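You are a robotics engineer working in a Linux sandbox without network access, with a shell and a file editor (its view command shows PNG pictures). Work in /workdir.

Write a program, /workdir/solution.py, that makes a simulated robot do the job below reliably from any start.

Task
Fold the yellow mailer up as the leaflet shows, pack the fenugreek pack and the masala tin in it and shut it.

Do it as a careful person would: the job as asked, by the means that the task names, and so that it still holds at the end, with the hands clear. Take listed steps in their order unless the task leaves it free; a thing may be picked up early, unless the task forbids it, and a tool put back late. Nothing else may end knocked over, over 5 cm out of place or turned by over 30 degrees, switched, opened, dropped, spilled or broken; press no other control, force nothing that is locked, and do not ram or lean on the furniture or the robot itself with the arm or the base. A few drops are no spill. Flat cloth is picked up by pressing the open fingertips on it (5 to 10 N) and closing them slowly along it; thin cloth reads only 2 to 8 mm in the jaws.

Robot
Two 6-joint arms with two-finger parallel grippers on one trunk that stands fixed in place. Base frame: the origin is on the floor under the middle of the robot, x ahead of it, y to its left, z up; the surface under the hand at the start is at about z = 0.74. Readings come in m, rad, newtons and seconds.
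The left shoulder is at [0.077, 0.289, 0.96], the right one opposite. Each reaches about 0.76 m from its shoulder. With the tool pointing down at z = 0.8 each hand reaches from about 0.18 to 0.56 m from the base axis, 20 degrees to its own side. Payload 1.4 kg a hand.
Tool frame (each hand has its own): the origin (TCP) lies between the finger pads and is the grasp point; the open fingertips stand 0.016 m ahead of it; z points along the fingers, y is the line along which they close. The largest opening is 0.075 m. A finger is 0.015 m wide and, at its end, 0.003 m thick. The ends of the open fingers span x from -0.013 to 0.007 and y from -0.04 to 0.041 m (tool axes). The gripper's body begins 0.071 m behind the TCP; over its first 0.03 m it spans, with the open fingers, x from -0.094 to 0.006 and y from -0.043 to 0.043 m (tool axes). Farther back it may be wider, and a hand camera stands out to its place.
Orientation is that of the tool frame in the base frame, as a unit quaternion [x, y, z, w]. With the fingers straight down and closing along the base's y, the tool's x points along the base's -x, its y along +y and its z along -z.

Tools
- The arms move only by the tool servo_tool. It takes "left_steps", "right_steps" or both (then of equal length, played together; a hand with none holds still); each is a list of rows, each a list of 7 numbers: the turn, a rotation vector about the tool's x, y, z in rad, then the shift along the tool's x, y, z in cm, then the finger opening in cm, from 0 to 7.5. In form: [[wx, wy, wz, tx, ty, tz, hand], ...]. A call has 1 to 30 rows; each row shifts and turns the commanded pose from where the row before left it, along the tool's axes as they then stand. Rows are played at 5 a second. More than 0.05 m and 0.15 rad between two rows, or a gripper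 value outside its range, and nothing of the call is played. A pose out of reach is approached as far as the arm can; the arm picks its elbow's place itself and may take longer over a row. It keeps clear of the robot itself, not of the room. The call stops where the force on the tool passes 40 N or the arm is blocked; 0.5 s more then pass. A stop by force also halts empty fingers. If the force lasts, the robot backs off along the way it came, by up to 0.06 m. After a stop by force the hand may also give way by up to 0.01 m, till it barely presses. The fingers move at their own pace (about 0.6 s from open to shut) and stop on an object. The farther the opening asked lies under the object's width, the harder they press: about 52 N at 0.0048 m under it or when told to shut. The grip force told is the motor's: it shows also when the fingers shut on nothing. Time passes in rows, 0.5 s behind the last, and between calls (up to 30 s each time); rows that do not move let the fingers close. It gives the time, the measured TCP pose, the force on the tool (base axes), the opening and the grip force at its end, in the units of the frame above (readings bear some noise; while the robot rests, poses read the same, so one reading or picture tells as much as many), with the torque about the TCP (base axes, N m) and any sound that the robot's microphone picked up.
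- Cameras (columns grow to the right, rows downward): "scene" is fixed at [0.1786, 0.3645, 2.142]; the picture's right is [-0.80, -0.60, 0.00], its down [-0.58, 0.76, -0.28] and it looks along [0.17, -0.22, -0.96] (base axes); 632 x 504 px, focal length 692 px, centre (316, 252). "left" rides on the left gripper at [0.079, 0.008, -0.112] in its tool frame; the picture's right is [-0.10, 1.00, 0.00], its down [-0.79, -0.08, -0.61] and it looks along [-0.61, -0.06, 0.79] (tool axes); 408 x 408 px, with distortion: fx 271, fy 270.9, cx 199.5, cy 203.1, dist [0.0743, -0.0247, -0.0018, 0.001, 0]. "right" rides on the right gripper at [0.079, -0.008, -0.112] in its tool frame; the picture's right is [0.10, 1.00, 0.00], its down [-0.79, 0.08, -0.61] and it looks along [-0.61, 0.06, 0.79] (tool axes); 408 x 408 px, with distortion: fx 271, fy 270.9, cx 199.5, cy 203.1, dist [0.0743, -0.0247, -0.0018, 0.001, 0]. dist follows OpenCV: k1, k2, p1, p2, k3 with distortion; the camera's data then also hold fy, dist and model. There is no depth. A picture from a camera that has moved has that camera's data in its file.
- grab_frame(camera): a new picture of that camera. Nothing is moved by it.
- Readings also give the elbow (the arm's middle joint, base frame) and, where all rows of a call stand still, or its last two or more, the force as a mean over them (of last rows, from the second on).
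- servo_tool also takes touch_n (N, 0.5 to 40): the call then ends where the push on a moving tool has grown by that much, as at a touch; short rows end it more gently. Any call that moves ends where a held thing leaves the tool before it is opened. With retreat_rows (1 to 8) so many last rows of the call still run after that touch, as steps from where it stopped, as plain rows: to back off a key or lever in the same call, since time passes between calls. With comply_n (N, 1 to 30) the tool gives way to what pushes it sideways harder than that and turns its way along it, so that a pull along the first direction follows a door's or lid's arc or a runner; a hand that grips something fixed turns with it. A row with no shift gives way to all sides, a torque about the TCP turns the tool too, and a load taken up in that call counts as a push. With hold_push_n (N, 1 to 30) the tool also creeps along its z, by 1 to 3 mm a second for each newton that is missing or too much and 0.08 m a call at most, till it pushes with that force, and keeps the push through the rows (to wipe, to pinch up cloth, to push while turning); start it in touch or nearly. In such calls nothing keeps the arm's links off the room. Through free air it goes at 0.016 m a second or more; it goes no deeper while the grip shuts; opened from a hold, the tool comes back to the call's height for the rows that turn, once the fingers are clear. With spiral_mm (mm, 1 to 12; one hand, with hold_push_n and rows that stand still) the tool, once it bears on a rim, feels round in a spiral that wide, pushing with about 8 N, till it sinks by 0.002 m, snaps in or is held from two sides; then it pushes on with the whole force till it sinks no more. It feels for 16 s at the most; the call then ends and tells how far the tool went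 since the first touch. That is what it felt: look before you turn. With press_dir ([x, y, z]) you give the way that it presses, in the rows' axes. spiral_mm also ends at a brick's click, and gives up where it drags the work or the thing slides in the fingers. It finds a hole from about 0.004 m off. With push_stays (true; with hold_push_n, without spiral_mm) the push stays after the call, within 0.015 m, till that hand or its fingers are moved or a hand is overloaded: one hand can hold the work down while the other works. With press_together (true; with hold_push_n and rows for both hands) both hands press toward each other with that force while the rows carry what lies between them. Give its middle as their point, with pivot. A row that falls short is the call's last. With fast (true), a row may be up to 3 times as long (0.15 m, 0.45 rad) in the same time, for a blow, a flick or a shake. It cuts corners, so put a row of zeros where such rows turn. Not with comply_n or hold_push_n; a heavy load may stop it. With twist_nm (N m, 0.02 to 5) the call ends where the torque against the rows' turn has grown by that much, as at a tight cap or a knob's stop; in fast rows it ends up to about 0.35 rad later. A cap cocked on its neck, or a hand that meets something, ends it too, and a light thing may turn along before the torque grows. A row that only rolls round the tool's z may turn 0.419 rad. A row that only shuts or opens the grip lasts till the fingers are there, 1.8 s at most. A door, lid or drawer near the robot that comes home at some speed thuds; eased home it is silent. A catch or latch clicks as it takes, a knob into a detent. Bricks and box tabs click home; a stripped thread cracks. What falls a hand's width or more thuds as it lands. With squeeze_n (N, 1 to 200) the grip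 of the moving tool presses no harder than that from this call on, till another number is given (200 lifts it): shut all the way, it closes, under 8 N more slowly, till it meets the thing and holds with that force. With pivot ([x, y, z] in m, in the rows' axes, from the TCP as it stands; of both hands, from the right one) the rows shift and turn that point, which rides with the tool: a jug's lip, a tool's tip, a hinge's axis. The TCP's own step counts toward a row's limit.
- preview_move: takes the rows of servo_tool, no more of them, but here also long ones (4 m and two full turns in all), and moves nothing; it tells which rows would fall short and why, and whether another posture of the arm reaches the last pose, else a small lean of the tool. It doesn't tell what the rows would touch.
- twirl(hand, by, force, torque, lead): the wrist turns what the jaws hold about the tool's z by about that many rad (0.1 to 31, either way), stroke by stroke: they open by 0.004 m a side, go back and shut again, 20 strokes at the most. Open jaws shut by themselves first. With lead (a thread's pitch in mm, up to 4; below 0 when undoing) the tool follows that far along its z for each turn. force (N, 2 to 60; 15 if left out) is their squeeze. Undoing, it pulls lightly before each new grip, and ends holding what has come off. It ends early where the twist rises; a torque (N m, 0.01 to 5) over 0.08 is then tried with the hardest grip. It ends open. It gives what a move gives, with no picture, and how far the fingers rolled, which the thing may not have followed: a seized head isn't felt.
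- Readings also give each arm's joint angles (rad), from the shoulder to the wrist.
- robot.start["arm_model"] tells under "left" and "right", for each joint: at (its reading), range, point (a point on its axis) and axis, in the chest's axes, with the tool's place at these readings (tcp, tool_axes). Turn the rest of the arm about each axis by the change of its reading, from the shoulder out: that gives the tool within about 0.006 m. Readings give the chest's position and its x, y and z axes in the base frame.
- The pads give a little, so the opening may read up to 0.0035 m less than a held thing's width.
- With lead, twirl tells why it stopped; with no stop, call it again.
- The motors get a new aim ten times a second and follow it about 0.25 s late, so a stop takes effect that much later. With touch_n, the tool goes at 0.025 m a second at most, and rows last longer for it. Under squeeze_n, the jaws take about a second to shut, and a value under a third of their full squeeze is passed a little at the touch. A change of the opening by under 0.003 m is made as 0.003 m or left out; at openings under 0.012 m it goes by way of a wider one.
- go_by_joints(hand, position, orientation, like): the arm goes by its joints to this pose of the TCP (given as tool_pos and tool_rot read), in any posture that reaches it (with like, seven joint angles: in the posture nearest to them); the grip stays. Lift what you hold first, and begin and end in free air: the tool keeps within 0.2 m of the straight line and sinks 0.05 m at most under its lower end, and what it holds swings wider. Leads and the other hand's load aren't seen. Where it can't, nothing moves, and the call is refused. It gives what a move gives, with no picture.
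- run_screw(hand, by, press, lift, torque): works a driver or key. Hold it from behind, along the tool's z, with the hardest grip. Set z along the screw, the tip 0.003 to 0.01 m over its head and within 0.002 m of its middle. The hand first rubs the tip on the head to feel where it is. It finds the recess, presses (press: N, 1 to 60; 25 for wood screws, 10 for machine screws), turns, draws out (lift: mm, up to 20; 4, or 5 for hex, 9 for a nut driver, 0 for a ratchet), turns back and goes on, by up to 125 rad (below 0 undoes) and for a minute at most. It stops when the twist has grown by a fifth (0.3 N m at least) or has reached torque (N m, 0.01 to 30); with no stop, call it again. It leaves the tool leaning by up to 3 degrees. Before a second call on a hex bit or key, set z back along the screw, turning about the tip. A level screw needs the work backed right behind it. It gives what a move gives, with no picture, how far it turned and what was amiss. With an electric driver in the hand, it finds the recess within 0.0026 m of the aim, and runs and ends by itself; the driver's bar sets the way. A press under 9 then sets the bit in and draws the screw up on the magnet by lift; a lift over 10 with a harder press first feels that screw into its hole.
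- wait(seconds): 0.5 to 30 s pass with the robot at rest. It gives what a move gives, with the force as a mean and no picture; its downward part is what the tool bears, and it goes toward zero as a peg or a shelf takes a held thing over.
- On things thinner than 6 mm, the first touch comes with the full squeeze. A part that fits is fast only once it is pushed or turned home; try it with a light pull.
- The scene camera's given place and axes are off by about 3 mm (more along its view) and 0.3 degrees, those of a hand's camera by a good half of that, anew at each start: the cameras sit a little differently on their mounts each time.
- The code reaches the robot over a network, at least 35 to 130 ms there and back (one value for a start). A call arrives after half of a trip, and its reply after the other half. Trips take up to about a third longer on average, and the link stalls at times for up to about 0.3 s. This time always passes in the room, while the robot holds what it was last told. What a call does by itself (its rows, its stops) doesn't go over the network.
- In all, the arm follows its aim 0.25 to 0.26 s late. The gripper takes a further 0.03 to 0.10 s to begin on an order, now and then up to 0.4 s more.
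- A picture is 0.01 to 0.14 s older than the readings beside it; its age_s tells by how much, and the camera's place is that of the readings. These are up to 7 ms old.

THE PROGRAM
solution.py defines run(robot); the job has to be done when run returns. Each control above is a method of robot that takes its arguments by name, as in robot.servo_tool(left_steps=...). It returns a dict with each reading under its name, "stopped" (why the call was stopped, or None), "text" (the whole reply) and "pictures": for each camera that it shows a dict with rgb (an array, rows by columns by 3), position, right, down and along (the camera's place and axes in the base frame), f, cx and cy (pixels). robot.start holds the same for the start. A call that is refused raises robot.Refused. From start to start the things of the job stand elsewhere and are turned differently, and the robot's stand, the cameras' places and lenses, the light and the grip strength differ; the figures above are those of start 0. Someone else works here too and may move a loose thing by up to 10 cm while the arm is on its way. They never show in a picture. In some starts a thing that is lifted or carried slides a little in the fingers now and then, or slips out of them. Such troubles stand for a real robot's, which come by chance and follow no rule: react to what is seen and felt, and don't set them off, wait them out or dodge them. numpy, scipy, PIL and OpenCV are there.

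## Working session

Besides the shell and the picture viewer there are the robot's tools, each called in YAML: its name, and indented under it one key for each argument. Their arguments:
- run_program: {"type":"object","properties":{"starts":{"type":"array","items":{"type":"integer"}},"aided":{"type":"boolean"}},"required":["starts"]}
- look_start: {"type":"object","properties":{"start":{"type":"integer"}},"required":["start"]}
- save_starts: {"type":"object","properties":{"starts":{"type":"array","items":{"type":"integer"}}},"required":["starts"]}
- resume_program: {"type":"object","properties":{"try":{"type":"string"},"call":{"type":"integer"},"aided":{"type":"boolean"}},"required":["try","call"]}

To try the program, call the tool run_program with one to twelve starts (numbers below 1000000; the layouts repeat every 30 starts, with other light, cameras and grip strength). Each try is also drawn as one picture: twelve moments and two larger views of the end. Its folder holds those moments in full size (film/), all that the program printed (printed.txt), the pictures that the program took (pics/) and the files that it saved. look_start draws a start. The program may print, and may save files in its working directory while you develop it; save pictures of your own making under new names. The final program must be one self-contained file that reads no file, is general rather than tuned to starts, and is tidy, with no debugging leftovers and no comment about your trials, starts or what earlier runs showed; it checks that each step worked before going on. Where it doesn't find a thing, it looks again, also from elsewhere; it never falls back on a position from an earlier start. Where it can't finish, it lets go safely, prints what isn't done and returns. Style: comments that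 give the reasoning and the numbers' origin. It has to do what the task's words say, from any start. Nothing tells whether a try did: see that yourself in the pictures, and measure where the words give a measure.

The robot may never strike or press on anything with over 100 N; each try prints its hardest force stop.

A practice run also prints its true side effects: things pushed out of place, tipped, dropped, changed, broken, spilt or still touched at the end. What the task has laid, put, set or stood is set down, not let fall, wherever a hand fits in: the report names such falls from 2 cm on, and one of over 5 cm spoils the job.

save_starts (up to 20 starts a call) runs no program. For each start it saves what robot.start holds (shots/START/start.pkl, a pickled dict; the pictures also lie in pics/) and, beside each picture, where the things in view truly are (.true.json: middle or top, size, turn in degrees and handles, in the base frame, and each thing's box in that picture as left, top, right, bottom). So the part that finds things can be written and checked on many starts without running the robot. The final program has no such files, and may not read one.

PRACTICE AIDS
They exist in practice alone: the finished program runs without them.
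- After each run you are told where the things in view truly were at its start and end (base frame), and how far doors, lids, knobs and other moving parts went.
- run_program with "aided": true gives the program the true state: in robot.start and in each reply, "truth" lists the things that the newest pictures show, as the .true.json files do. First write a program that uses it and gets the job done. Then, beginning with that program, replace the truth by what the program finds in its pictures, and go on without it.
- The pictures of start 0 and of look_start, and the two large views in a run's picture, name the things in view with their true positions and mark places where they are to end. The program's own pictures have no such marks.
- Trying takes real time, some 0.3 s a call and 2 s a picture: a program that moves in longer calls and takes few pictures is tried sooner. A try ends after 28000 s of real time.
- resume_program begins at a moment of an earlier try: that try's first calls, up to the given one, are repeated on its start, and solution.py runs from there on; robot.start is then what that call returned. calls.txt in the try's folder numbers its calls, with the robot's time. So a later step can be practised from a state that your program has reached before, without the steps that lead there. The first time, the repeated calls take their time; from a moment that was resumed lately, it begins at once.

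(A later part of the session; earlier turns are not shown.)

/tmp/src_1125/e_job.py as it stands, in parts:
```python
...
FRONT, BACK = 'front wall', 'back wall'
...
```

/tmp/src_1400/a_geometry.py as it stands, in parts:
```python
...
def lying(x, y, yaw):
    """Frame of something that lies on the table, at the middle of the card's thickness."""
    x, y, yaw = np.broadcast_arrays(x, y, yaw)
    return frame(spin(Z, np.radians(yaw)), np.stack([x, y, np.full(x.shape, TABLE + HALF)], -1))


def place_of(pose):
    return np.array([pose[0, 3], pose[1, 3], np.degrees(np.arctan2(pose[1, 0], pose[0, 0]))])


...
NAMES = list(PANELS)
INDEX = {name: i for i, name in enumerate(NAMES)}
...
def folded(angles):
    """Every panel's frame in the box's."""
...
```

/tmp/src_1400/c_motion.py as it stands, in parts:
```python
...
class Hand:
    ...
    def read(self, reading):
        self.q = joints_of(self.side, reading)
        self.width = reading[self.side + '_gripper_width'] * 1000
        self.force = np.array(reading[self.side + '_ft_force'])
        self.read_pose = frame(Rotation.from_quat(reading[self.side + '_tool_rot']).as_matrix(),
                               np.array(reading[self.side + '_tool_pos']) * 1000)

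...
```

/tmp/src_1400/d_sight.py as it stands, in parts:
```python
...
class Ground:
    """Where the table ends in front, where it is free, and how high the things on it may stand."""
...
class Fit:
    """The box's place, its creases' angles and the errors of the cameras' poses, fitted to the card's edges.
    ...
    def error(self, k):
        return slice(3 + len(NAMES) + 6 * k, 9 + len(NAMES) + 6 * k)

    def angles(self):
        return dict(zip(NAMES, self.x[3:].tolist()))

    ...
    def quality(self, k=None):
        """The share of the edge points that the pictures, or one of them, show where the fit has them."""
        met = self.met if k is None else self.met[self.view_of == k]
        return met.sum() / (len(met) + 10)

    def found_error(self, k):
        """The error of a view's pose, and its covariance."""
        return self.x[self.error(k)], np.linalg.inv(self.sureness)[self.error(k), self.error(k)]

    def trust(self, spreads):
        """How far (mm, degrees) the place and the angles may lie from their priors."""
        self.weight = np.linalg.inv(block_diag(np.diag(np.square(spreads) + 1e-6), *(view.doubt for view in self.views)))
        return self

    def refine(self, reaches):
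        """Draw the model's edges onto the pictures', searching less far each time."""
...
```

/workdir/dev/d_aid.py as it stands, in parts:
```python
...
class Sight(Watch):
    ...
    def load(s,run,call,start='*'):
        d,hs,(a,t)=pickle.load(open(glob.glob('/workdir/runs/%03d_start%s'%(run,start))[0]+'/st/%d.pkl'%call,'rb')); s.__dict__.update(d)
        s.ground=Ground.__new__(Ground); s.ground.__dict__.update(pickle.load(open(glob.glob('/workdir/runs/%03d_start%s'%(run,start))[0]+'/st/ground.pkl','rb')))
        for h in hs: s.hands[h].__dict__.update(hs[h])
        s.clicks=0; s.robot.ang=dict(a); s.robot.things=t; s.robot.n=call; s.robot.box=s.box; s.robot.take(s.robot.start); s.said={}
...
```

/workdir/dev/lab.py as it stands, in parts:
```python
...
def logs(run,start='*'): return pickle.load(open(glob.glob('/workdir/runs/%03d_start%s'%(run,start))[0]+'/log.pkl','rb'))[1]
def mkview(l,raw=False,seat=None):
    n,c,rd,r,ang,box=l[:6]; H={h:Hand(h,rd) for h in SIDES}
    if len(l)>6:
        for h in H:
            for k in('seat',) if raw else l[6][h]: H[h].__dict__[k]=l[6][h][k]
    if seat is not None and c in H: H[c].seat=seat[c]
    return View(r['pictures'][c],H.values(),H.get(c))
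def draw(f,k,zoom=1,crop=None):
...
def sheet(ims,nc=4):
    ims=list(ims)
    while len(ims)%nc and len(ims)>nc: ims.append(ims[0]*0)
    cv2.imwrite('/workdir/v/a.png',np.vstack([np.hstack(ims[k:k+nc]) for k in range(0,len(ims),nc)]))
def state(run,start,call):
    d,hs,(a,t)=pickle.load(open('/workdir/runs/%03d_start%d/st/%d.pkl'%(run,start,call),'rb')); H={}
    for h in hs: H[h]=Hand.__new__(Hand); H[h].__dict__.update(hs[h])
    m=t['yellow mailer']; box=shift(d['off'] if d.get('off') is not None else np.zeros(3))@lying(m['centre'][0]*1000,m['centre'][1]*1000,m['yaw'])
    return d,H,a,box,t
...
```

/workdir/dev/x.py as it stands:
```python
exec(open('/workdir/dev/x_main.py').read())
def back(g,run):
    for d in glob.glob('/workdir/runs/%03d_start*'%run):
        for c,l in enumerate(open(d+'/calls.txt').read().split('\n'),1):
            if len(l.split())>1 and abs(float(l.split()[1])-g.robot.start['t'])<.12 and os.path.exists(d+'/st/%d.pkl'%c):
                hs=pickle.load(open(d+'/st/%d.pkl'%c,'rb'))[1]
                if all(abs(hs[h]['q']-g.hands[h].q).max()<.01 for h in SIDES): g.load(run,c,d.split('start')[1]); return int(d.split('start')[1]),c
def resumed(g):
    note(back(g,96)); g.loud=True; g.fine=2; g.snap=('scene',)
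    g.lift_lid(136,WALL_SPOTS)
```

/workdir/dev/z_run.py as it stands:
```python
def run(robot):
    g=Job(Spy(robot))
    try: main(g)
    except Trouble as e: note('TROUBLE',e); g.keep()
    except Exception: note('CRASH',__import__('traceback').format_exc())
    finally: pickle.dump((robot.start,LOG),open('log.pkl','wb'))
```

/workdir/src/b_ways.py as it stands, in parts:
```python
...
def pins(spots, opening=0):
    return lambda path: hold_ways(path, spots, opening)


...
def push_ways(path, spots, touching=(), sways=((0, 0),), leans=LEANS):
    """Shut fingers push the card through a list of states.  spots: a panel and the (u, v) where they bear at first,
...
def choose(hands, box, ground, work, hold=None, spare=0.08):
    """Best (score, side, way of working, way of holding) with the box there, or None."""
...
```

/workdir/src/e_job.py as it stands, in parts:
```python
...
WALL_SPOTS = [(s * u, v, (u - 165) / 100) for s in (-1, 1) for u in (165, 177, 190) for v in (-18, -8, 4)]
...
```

```bash
cd /workdir; cat > /tmp/t.py <<'EOF'
exec(open('/workdir/dev/lab.py').read())
Sight=Watch
def note(*a): pass
exec(open('/workdir/src/e_job.py').read())
d,H,a,box,t=state(96,45,80); ground=Ground.__new__(Ground); ground.__dict__.update(pickle.load(open('/workdir/runs/096_start45/st/ground.pkl','rb')))
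A={**d['angles'],'floor':0}; path=[A,{**A,BACK:80,'lid':8},{**A,BACK:136,'lid':16}]
LE=[(s*a,b) for s in(1,) for a in(25,35,45,55,65,75,85) for b in(0,10,20,30,40,50)]
hold=pins(WALL_SPOTS,64)(path)
for spot in [('right wing',(122,200),(106,200)),('right wing',(112,222),(100,222)),('lid',(84,232)),('flap',(68,265)),('flap',(68,250)),('flap',(60,280))]:
    try: w=push_ways(path,[spot],(BACK,'lid','right wing','flap'),[(0,0),(0,-20),(0,-40),(0,-60)],LE)
    except Trouble: print(spot,'none'); continue
    print(spot,len(w.poses),'merit %.2f'%w.merit.max())
    for pl in [(396,198,-113),(360,200,-113),(400,200,-130),(380,280,-115),(340,120,-125),(400,80,-125)]:
        b=choose(H,lying(*pl),ground,w,hold)
        if b:
            P=w.poses[b[2]]; z=-P[1,:3,2]; n=folded(A)[INDEX['lid'],:3,2]
            print('   ',pl,'%.2f'%b[0],b[1],'merit %.2f'%w.merit[b[2]],'lean',np.degrees(np.arcsin(z[:2])),'h%.0f'%np.degrees(np.arctan2(P[1,1,0],P[1,0,0])),'sway',w.details[b[2]][2],'cross %.0f'%np.degrees(np.arcsin(z@n)))
        else: print('   ',pl,None)
EOF
python3 /tmp/t.py
```

```text
('right wing', (122, 200), (106, 200)) 400 merit 0.56
    (396, 198, -113) 0.48 right merit 0.13 lean [58.4 20. ] h-59 sway (0, 0) cross 14
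    (360, 200, -113) 0.44 right merit 0.29 lean [51.7 30. ] h-51 sway (0, 0) cross 8
    (400, 200, -130) 0.28 right merit 0.24 lean [38.9 40. ] h-42 sway (0, 0) cross 9
    (380, 280, -115) 0.43 right merit 0.29 lean [51.7 30. ] h-51 sway (0, 0) cross 8
    (340, 120, -125) -0.37 right merit -0.14 lean [32.8 40. ] h-25 sway (0, 0) cross 15
    (400, 80, -125) None
('right wing', (112, 222), (100, 222)) 952 merit 0.79
    (396, 198, -113) 0.80 right merit 0.62 lean [58.4 20. ] h-59 sway (0, 0) cross 14
    (360, 200, -113) 0.56 right merit 0.24 lean [41.6 20. ] h-76 sway (0, 0) cross 29
    (400, 200, -130) 0.73 right merit 0.69 lean [32.8 40. ] h-25 sway (0, 0) cross 15
    (380, 280, -115) 0.55 right merit 0.39 lean [50.3 20. ] h-73 sway (0, 0) cross 21
    (340, 120, -125) 0.79 right merit 0.44 lean [29.8 30. ] h-49 sway (0, 0) cross 27
    (400, 80, -125) 0.01 right merit 0.04 lean [32.6 20. ] h-106 sway (0, -40) cross 35
('lid', (84, 232)) 538 merit 0.28
    (396, 198, -113) 0.17 right merit 0.20 lean [65.2 20. ] h-63 sway (0, 0) cross 5
    (360, 200, -113) 0.20 right merit -0.04 lean [50.3 20. ] h-73 sway (0, 0) cross 21
    (400, 200, -130) -0.08 right merit -0.04 lean [50.3 20. ] h-73 sway (0, 0) cross 21
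    (380, 280, -115) -0.14 right merit 0.15 lean [58.4 20. ] h-72 sway (0, 0) cross 14
    (340, 120, -125) 0.03 right merit -0.32 lean [29.8 30. ] h-72 sway (0, 0) cross 27
    (400, 80, -125) -0.58 right merit -0.59 lean [44.1 10. ] h-83 sway (0, 0) cross 35
('flap', (68, 265)) 1086 merit 0.63
    (396, 198, -113) -0.31 right merit -0.08 lean [65. -0.] h-90 sway (0, 0) cross 23
    (360, 200, -113) -0.12 right merit -0.47 lean [53.8 10. ] h-82 sway (0, 0) cross 27
    (400, 200, -130) 0.02 right merit 0.59 lean [47.7 40. ] h-45 sway (0, -20) cross -4
    (380, 280, -115) -0.44 right merit -0.08 lean [65. -0.] h-90 sway (0, 0) cross 23
    (340, 120, -125) 0.02 right merit -0.22 lean [37.8 30. ] h-49 sway (0, 0) cross 22
    (400, 80, -125) -0.64 right merit -0.04 lean [50.3 20. ] h-57 sway (0, 0) cross 21
('flap', (68, 250)) 740 merit 0.59
    (396, 198, -113) -0.62 right merit -0.47 lean [63.2 10. ] h-81 sway (0, 0) cross 18
    (360, 200, -113) -0.22 right merit -0.47 lean [53.8 10. ] h-82 sway (0, 0) cross 27
    (400, 200, -130) 0.30 right merit 0.50 lean [44. 40.] h-43 sway (0, -20) cross 3
    (380, 280, -115) -0.78 right merit -0.73 lean [55. -0.] h-90 sway (0, 0) cross 32
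    (340, 120, -125) -0.22 right merit -0.17 lean [50.3 20. ] h-73 sway (0, 0) cross 21
    (400, 80, -125) None
('flap', (60, 280)) 1231 merit 0.65
    (396, 198, -113) -0.78 right merit -0.72 lean [65. -0.] h-90 sway (0, 0) cross 23
    (360, 200, -113) -0.23 right merit -0.26 lean [63.2 10. ] h-81 sway (0, 0) cross 18
    (400, 200, -130) 0.12 right merit 0.08 lean [45.2 30. ] h-65 sway (0, 0) cross 15
    (380, 280, -115) -0.93 right merit -0.72 lean [65. -0.] h-90 sway (0, 0) cross 23
    (340, 120, -125) -0.02 right merit 0.01 lean [45.2 30. ] h-65 sway (0, -40) cross 15
    (400, 80, -125) -0.52 right merit -0.26 lean [63.2 10. ] h-81 sway (0, 0) cross 18
```

```bash
cd /workdir; sed -i 's/g.fine=2/g.fine=5/' dev/x.py; cat src/a_*.py src/b_*.py src/c_*.py src/d_*.py dev/d_aid.py src/e_*.py dev/z_run.py dev/x.py > solution.py
```

```text
(no output)
```

resume_program:
  try: "096_start45"
  call: 80
  aided: true

```text
start 45: the program ran to its end; ended at 174 s after 6 calls; force stops 0; side effects: spice mailer left inner is still touched; picture: runs/098_start45/film.png
truly, at the start (base frame, m): yellow mailer middle [0.386, 0.133, 0.741], turned -69.0 degrees; fenugreek pack middle [0.546, -0.238, 0.758], turned 125.0 degrees; yellow mailer inside top [0.39, 0.134, 0.743], turned -69.0 degrees; masala tin middle [0.623, -0.185, 0.758], turned 125.0 degrees; yellow mailer front wall middle [0.3, 0.099, 0.741], turned to 0.0 degrees (shut 90.0, open 0.0); yellow mailer right front ear middle [0.347, -0.019, 0.741], turned to -0.0 degrees (shut 90.0, open 0.0); yellow mailer left front ear middle [0.255, 0.218, 0.741], turned to -0.0 degrees (shut 90.0, open 0.0); yellow mailer right outer wall middle [0.435, 0.007, 0.741], turned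 to 0.0 degrees (shut 90.0, open 0.0); yellow mailer left outer wall middle [0.337, 0.259, 0.741], turned to 0.0 degrees (shut 90.0, open 0.0); yellow mailer back wall middle [0.473, 0.167, 0.741], turned to -0.0 degrees (shut 90.0, open 0.0); yellow mailer right wall top middle [0.448, -0.025, 0.741], turned to 0.0 degrees (shut 90.0, open 0.0); yellow mailer left wall top middle [0.325, 0.291, 0.741], turned to 0.0 degrees (shut 90.0, open 0.0); yellow mailer right back ear middle [0.518, 0.047, 0.741], turned to 0.0 degrees (shut 90.0, open 0.0); yellow mailer right inner wall middle [0.461, -0.057, 0.741], turned to 0.0 degrees (shut 90.0, open 0.0); yellow mailer left back ear middle [0.426, 0.285, 0.741], turned to 0.0 degrees (shut 90.0, open 0.0); yellow mailer left inner wall middle [0.312, 0.323, 0.741], turned to 0.0 degrees (shut 90.0, open 0.0)
truly, at the end (base frame, m): yellow mailer middle [0.399, 0.196, 0.742], turned -115.0 degrees; fenugreek pack middle [0.546, -0.238, 0.758], turned 125.0 degrees; yellow mailer inside top [0.402, 0.194, 0.743], turned -115.0 degrees; masala tin middle [0.623, -0.185, 0.758], turned 125.0 degrees; yellow mailer left inner wall middle [0.484, 0.381, 0.741], turned to 0.2 degrees (shut 90.0, open 0.0); yellow mailer right lid wing middle [0.509, 0.018, 0.791], turned to -0.1 degrees (shut 90.0, open 0.0); yellow mailer left wall top middle [0.47, 0.35, 0.741], turned to -0.1 degrees (shut 90.0, open 0.0); yellow mailer left outer wall middle [0.455, 0.319, 0.741], turned to -0.0 degrees (shut 90.0, open 0.0); yellow mailer left front ear middle [0.39, 0.34, 0.771], turned to -1.1 degrees (shut 90.0, open 0.0); yellow mailer right back ear middle [0.426, 0.043, 0.754], turned to -0.1 degrees (shut 90.0, open 0.0);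 yellow mailer left back ear middle [0.533, 0.274, 0.754], turned to 0.3 degrees (shut 90.0, open 0.0); yellow mailer lid middle [0.557, 0.123, 0.791], turned to -0.6 degrees (shut 90.0, open 0.0); yellow mailer tuck flap middle [0.63, 0.089, 0.825], turned to 0.0 degrees (shut 90.0, open 0.0); yellow mailer back wall middle [0.481, 0.158, 0.754], turned to 23.9 degrees (shut 90.0, open 0.0); yellow mailer front wall middle [0.337, 0.224, 0.772], turned to 77.8 degrees (shut 90.0, open 0.0); yellow mailer right outer wall middle [0.342, 0.073, 0.742], turned to 0.2 degrees (shut 90.0, open 0.0)
truly, parts that move: yellow mailer front wall turns from 90 (shut) to 0 (open) degrees: 0 at the start, 0 to 77.8 on the way, 77.8 at the end; yellow mailer right front ear turns from 90 (shut) to 0 (open) degrees: -0 at the start, -1.1 to -0 on the way, -1.1 at the end; yellow mailer left front ear turns from 90 (shut) to 0 (open) degrees: -0 at the start, -1.1 to -0 on the way, -1.1 at the end; yellow mailer right outer wall turns from 90 (shut) to 0 (open) degrees: 0 at the start, 0 to 0.2 on the way, 0.2 at the end; yellow mailer left outer wall turns from 90 (shut) to 0 (open) degrees: 0 at the start, 0 to 0 on the way, -0 at the end; yellow mailer back wall turns from 90 (shut) to 0 (open) degrees: -0 at the start, -0 to 23.9 on the way, 23.9 at the end; yellow mailer right wall top turns from 90 (shut) to 0 (open) degrees: 0 at the start, 0 to 0 on the way, 0 at the end; yellow mailer left wall top turns from 90 (shut) to 0 (open) degrees: 0 at the start, -0.1 to 0.4 on the way, -0.1 at the end
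```

```bash
cd /workdir; cut -c1-110 runs/098_start45/out.txt | head -24
```

```text
(45, 80)
-- lift_lid 136
plan 0.45 right room 11 [-190 -18 1 h-15 l-15,4] [121 199 31 h-59 l58,20]
82 l -189 -20 6 F -1 -0 4 w64 FW=78 BW=24
83 l -191 -20 2 F 0 -3 19 w64 
85 look r [-0.4  1.   2.2] q56 of 54
86 r 123 193 31 F 3 -5 2 w0 B(-3 4 -3)
CRASH Traceback (most recent call last):
  File "solution.py", line 2317, in run
    try: main(g)
         ~~~~^^^
  File "<string>", line 22, in main
  File "solution.py", line 2330, in resumed
    g.lift_lid(136,WALL_SPOTS)
    ~~~~~~~~~~^^^^^^^^^^^^^^^^
  File "<string>", line 15, in new
  File "solution.py", line 2214, in lift_lid
    self.push([{BACK: (self.angle(BACK) + to) / 2, 'lid': 8}, {BACK: to, 'lid': 16}], LID_SPOTS, pins(holds, 6
    ~~~~~~~~~^^^^^^^^^^^^^^^^^^^^^^^^^^^^^^^^^^^^^^^^^^^^^^^^^^^^^^^^^^^^^^^^^^^^^^^^^^^^^^^^^^^^^^^^^^^^^^^^^
              (BACK, 'lid'), 0.45 * to, [(0, 0), (0, -20), (0, -40)], SIDEWAYS)
              ^^^^^^^^^^^^^^^^^^^^^^^^^^^^^^^^^^^^^^^^^^^^^^^^^^^^^^^^^^^^^^^^^
  File "solution.py", line 1951, in push
    self.shove(hand, work, i, path, spring, force, more)
    ~~~~~~~~~~^^^^^^^^^^^^^^^^^^^^^^^^^^^^^^^^^^^^^^^^^^
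```

```bash
cd /workdir; cat > /tmp/t.py <<'EOF'
exec(open('/workdir/dev/lab.py').read())
ims=[]
for run,st,calls in((96,45,(85,101,133)),(96,44,(142,)),):
  for l in logs(run,st):
    if l[0] in calls:
        v=mkview(l); f=Fit([v],place_of(l[7]),l[8]).trust([3,3,1.2]+[4 if abs(l[8][n])>3 else 1 for n in NAMES]); f.refine((24,16,10,6,4,3,2,2)); ims.append(draw(f,0)); print(l[0],f.quality(),f.x[f.error(0)],np.sqrt(np.diag(f.found_error(0)[1])),np.sqrt(np.diag(v.doubt)),f.angles()[BACK],f.angles()['lid'],f.angles()['floor'])
sheet(ims)
EOF
python3 /tmp/t.py
```

```text
85 0.6417524 [ 0.1  0.1 -0.   0.6  0.8  2.9] [0.3 0.5 0.4 2.  2.5 1.6] [0.5 0.6 0.5 2.4 2.6 2.6] 24.033764654808035 0.2839199277429671 0.8111057000782479
101 0.55785465 [ 0.2  0.1  0.  -0.1  0.2  1. ] [0.3 0.5 0.5 2.1 2.4 1.7] [0.5 0.6 0.5 2.3 2.5 2.4] 24.27076839692319 0.40282036238551977 -0.10382416104619516
133 0.54869515 [ 0.1  0.  -0.3  1.   0.2  1.5] [0.3 0.5 0.4 2.  2.3 1.6] [0.5 0.6 0.5 2.3 2.4 2.4] 23.53142682567123 0.44506235474321254 0.27324099456920137
```

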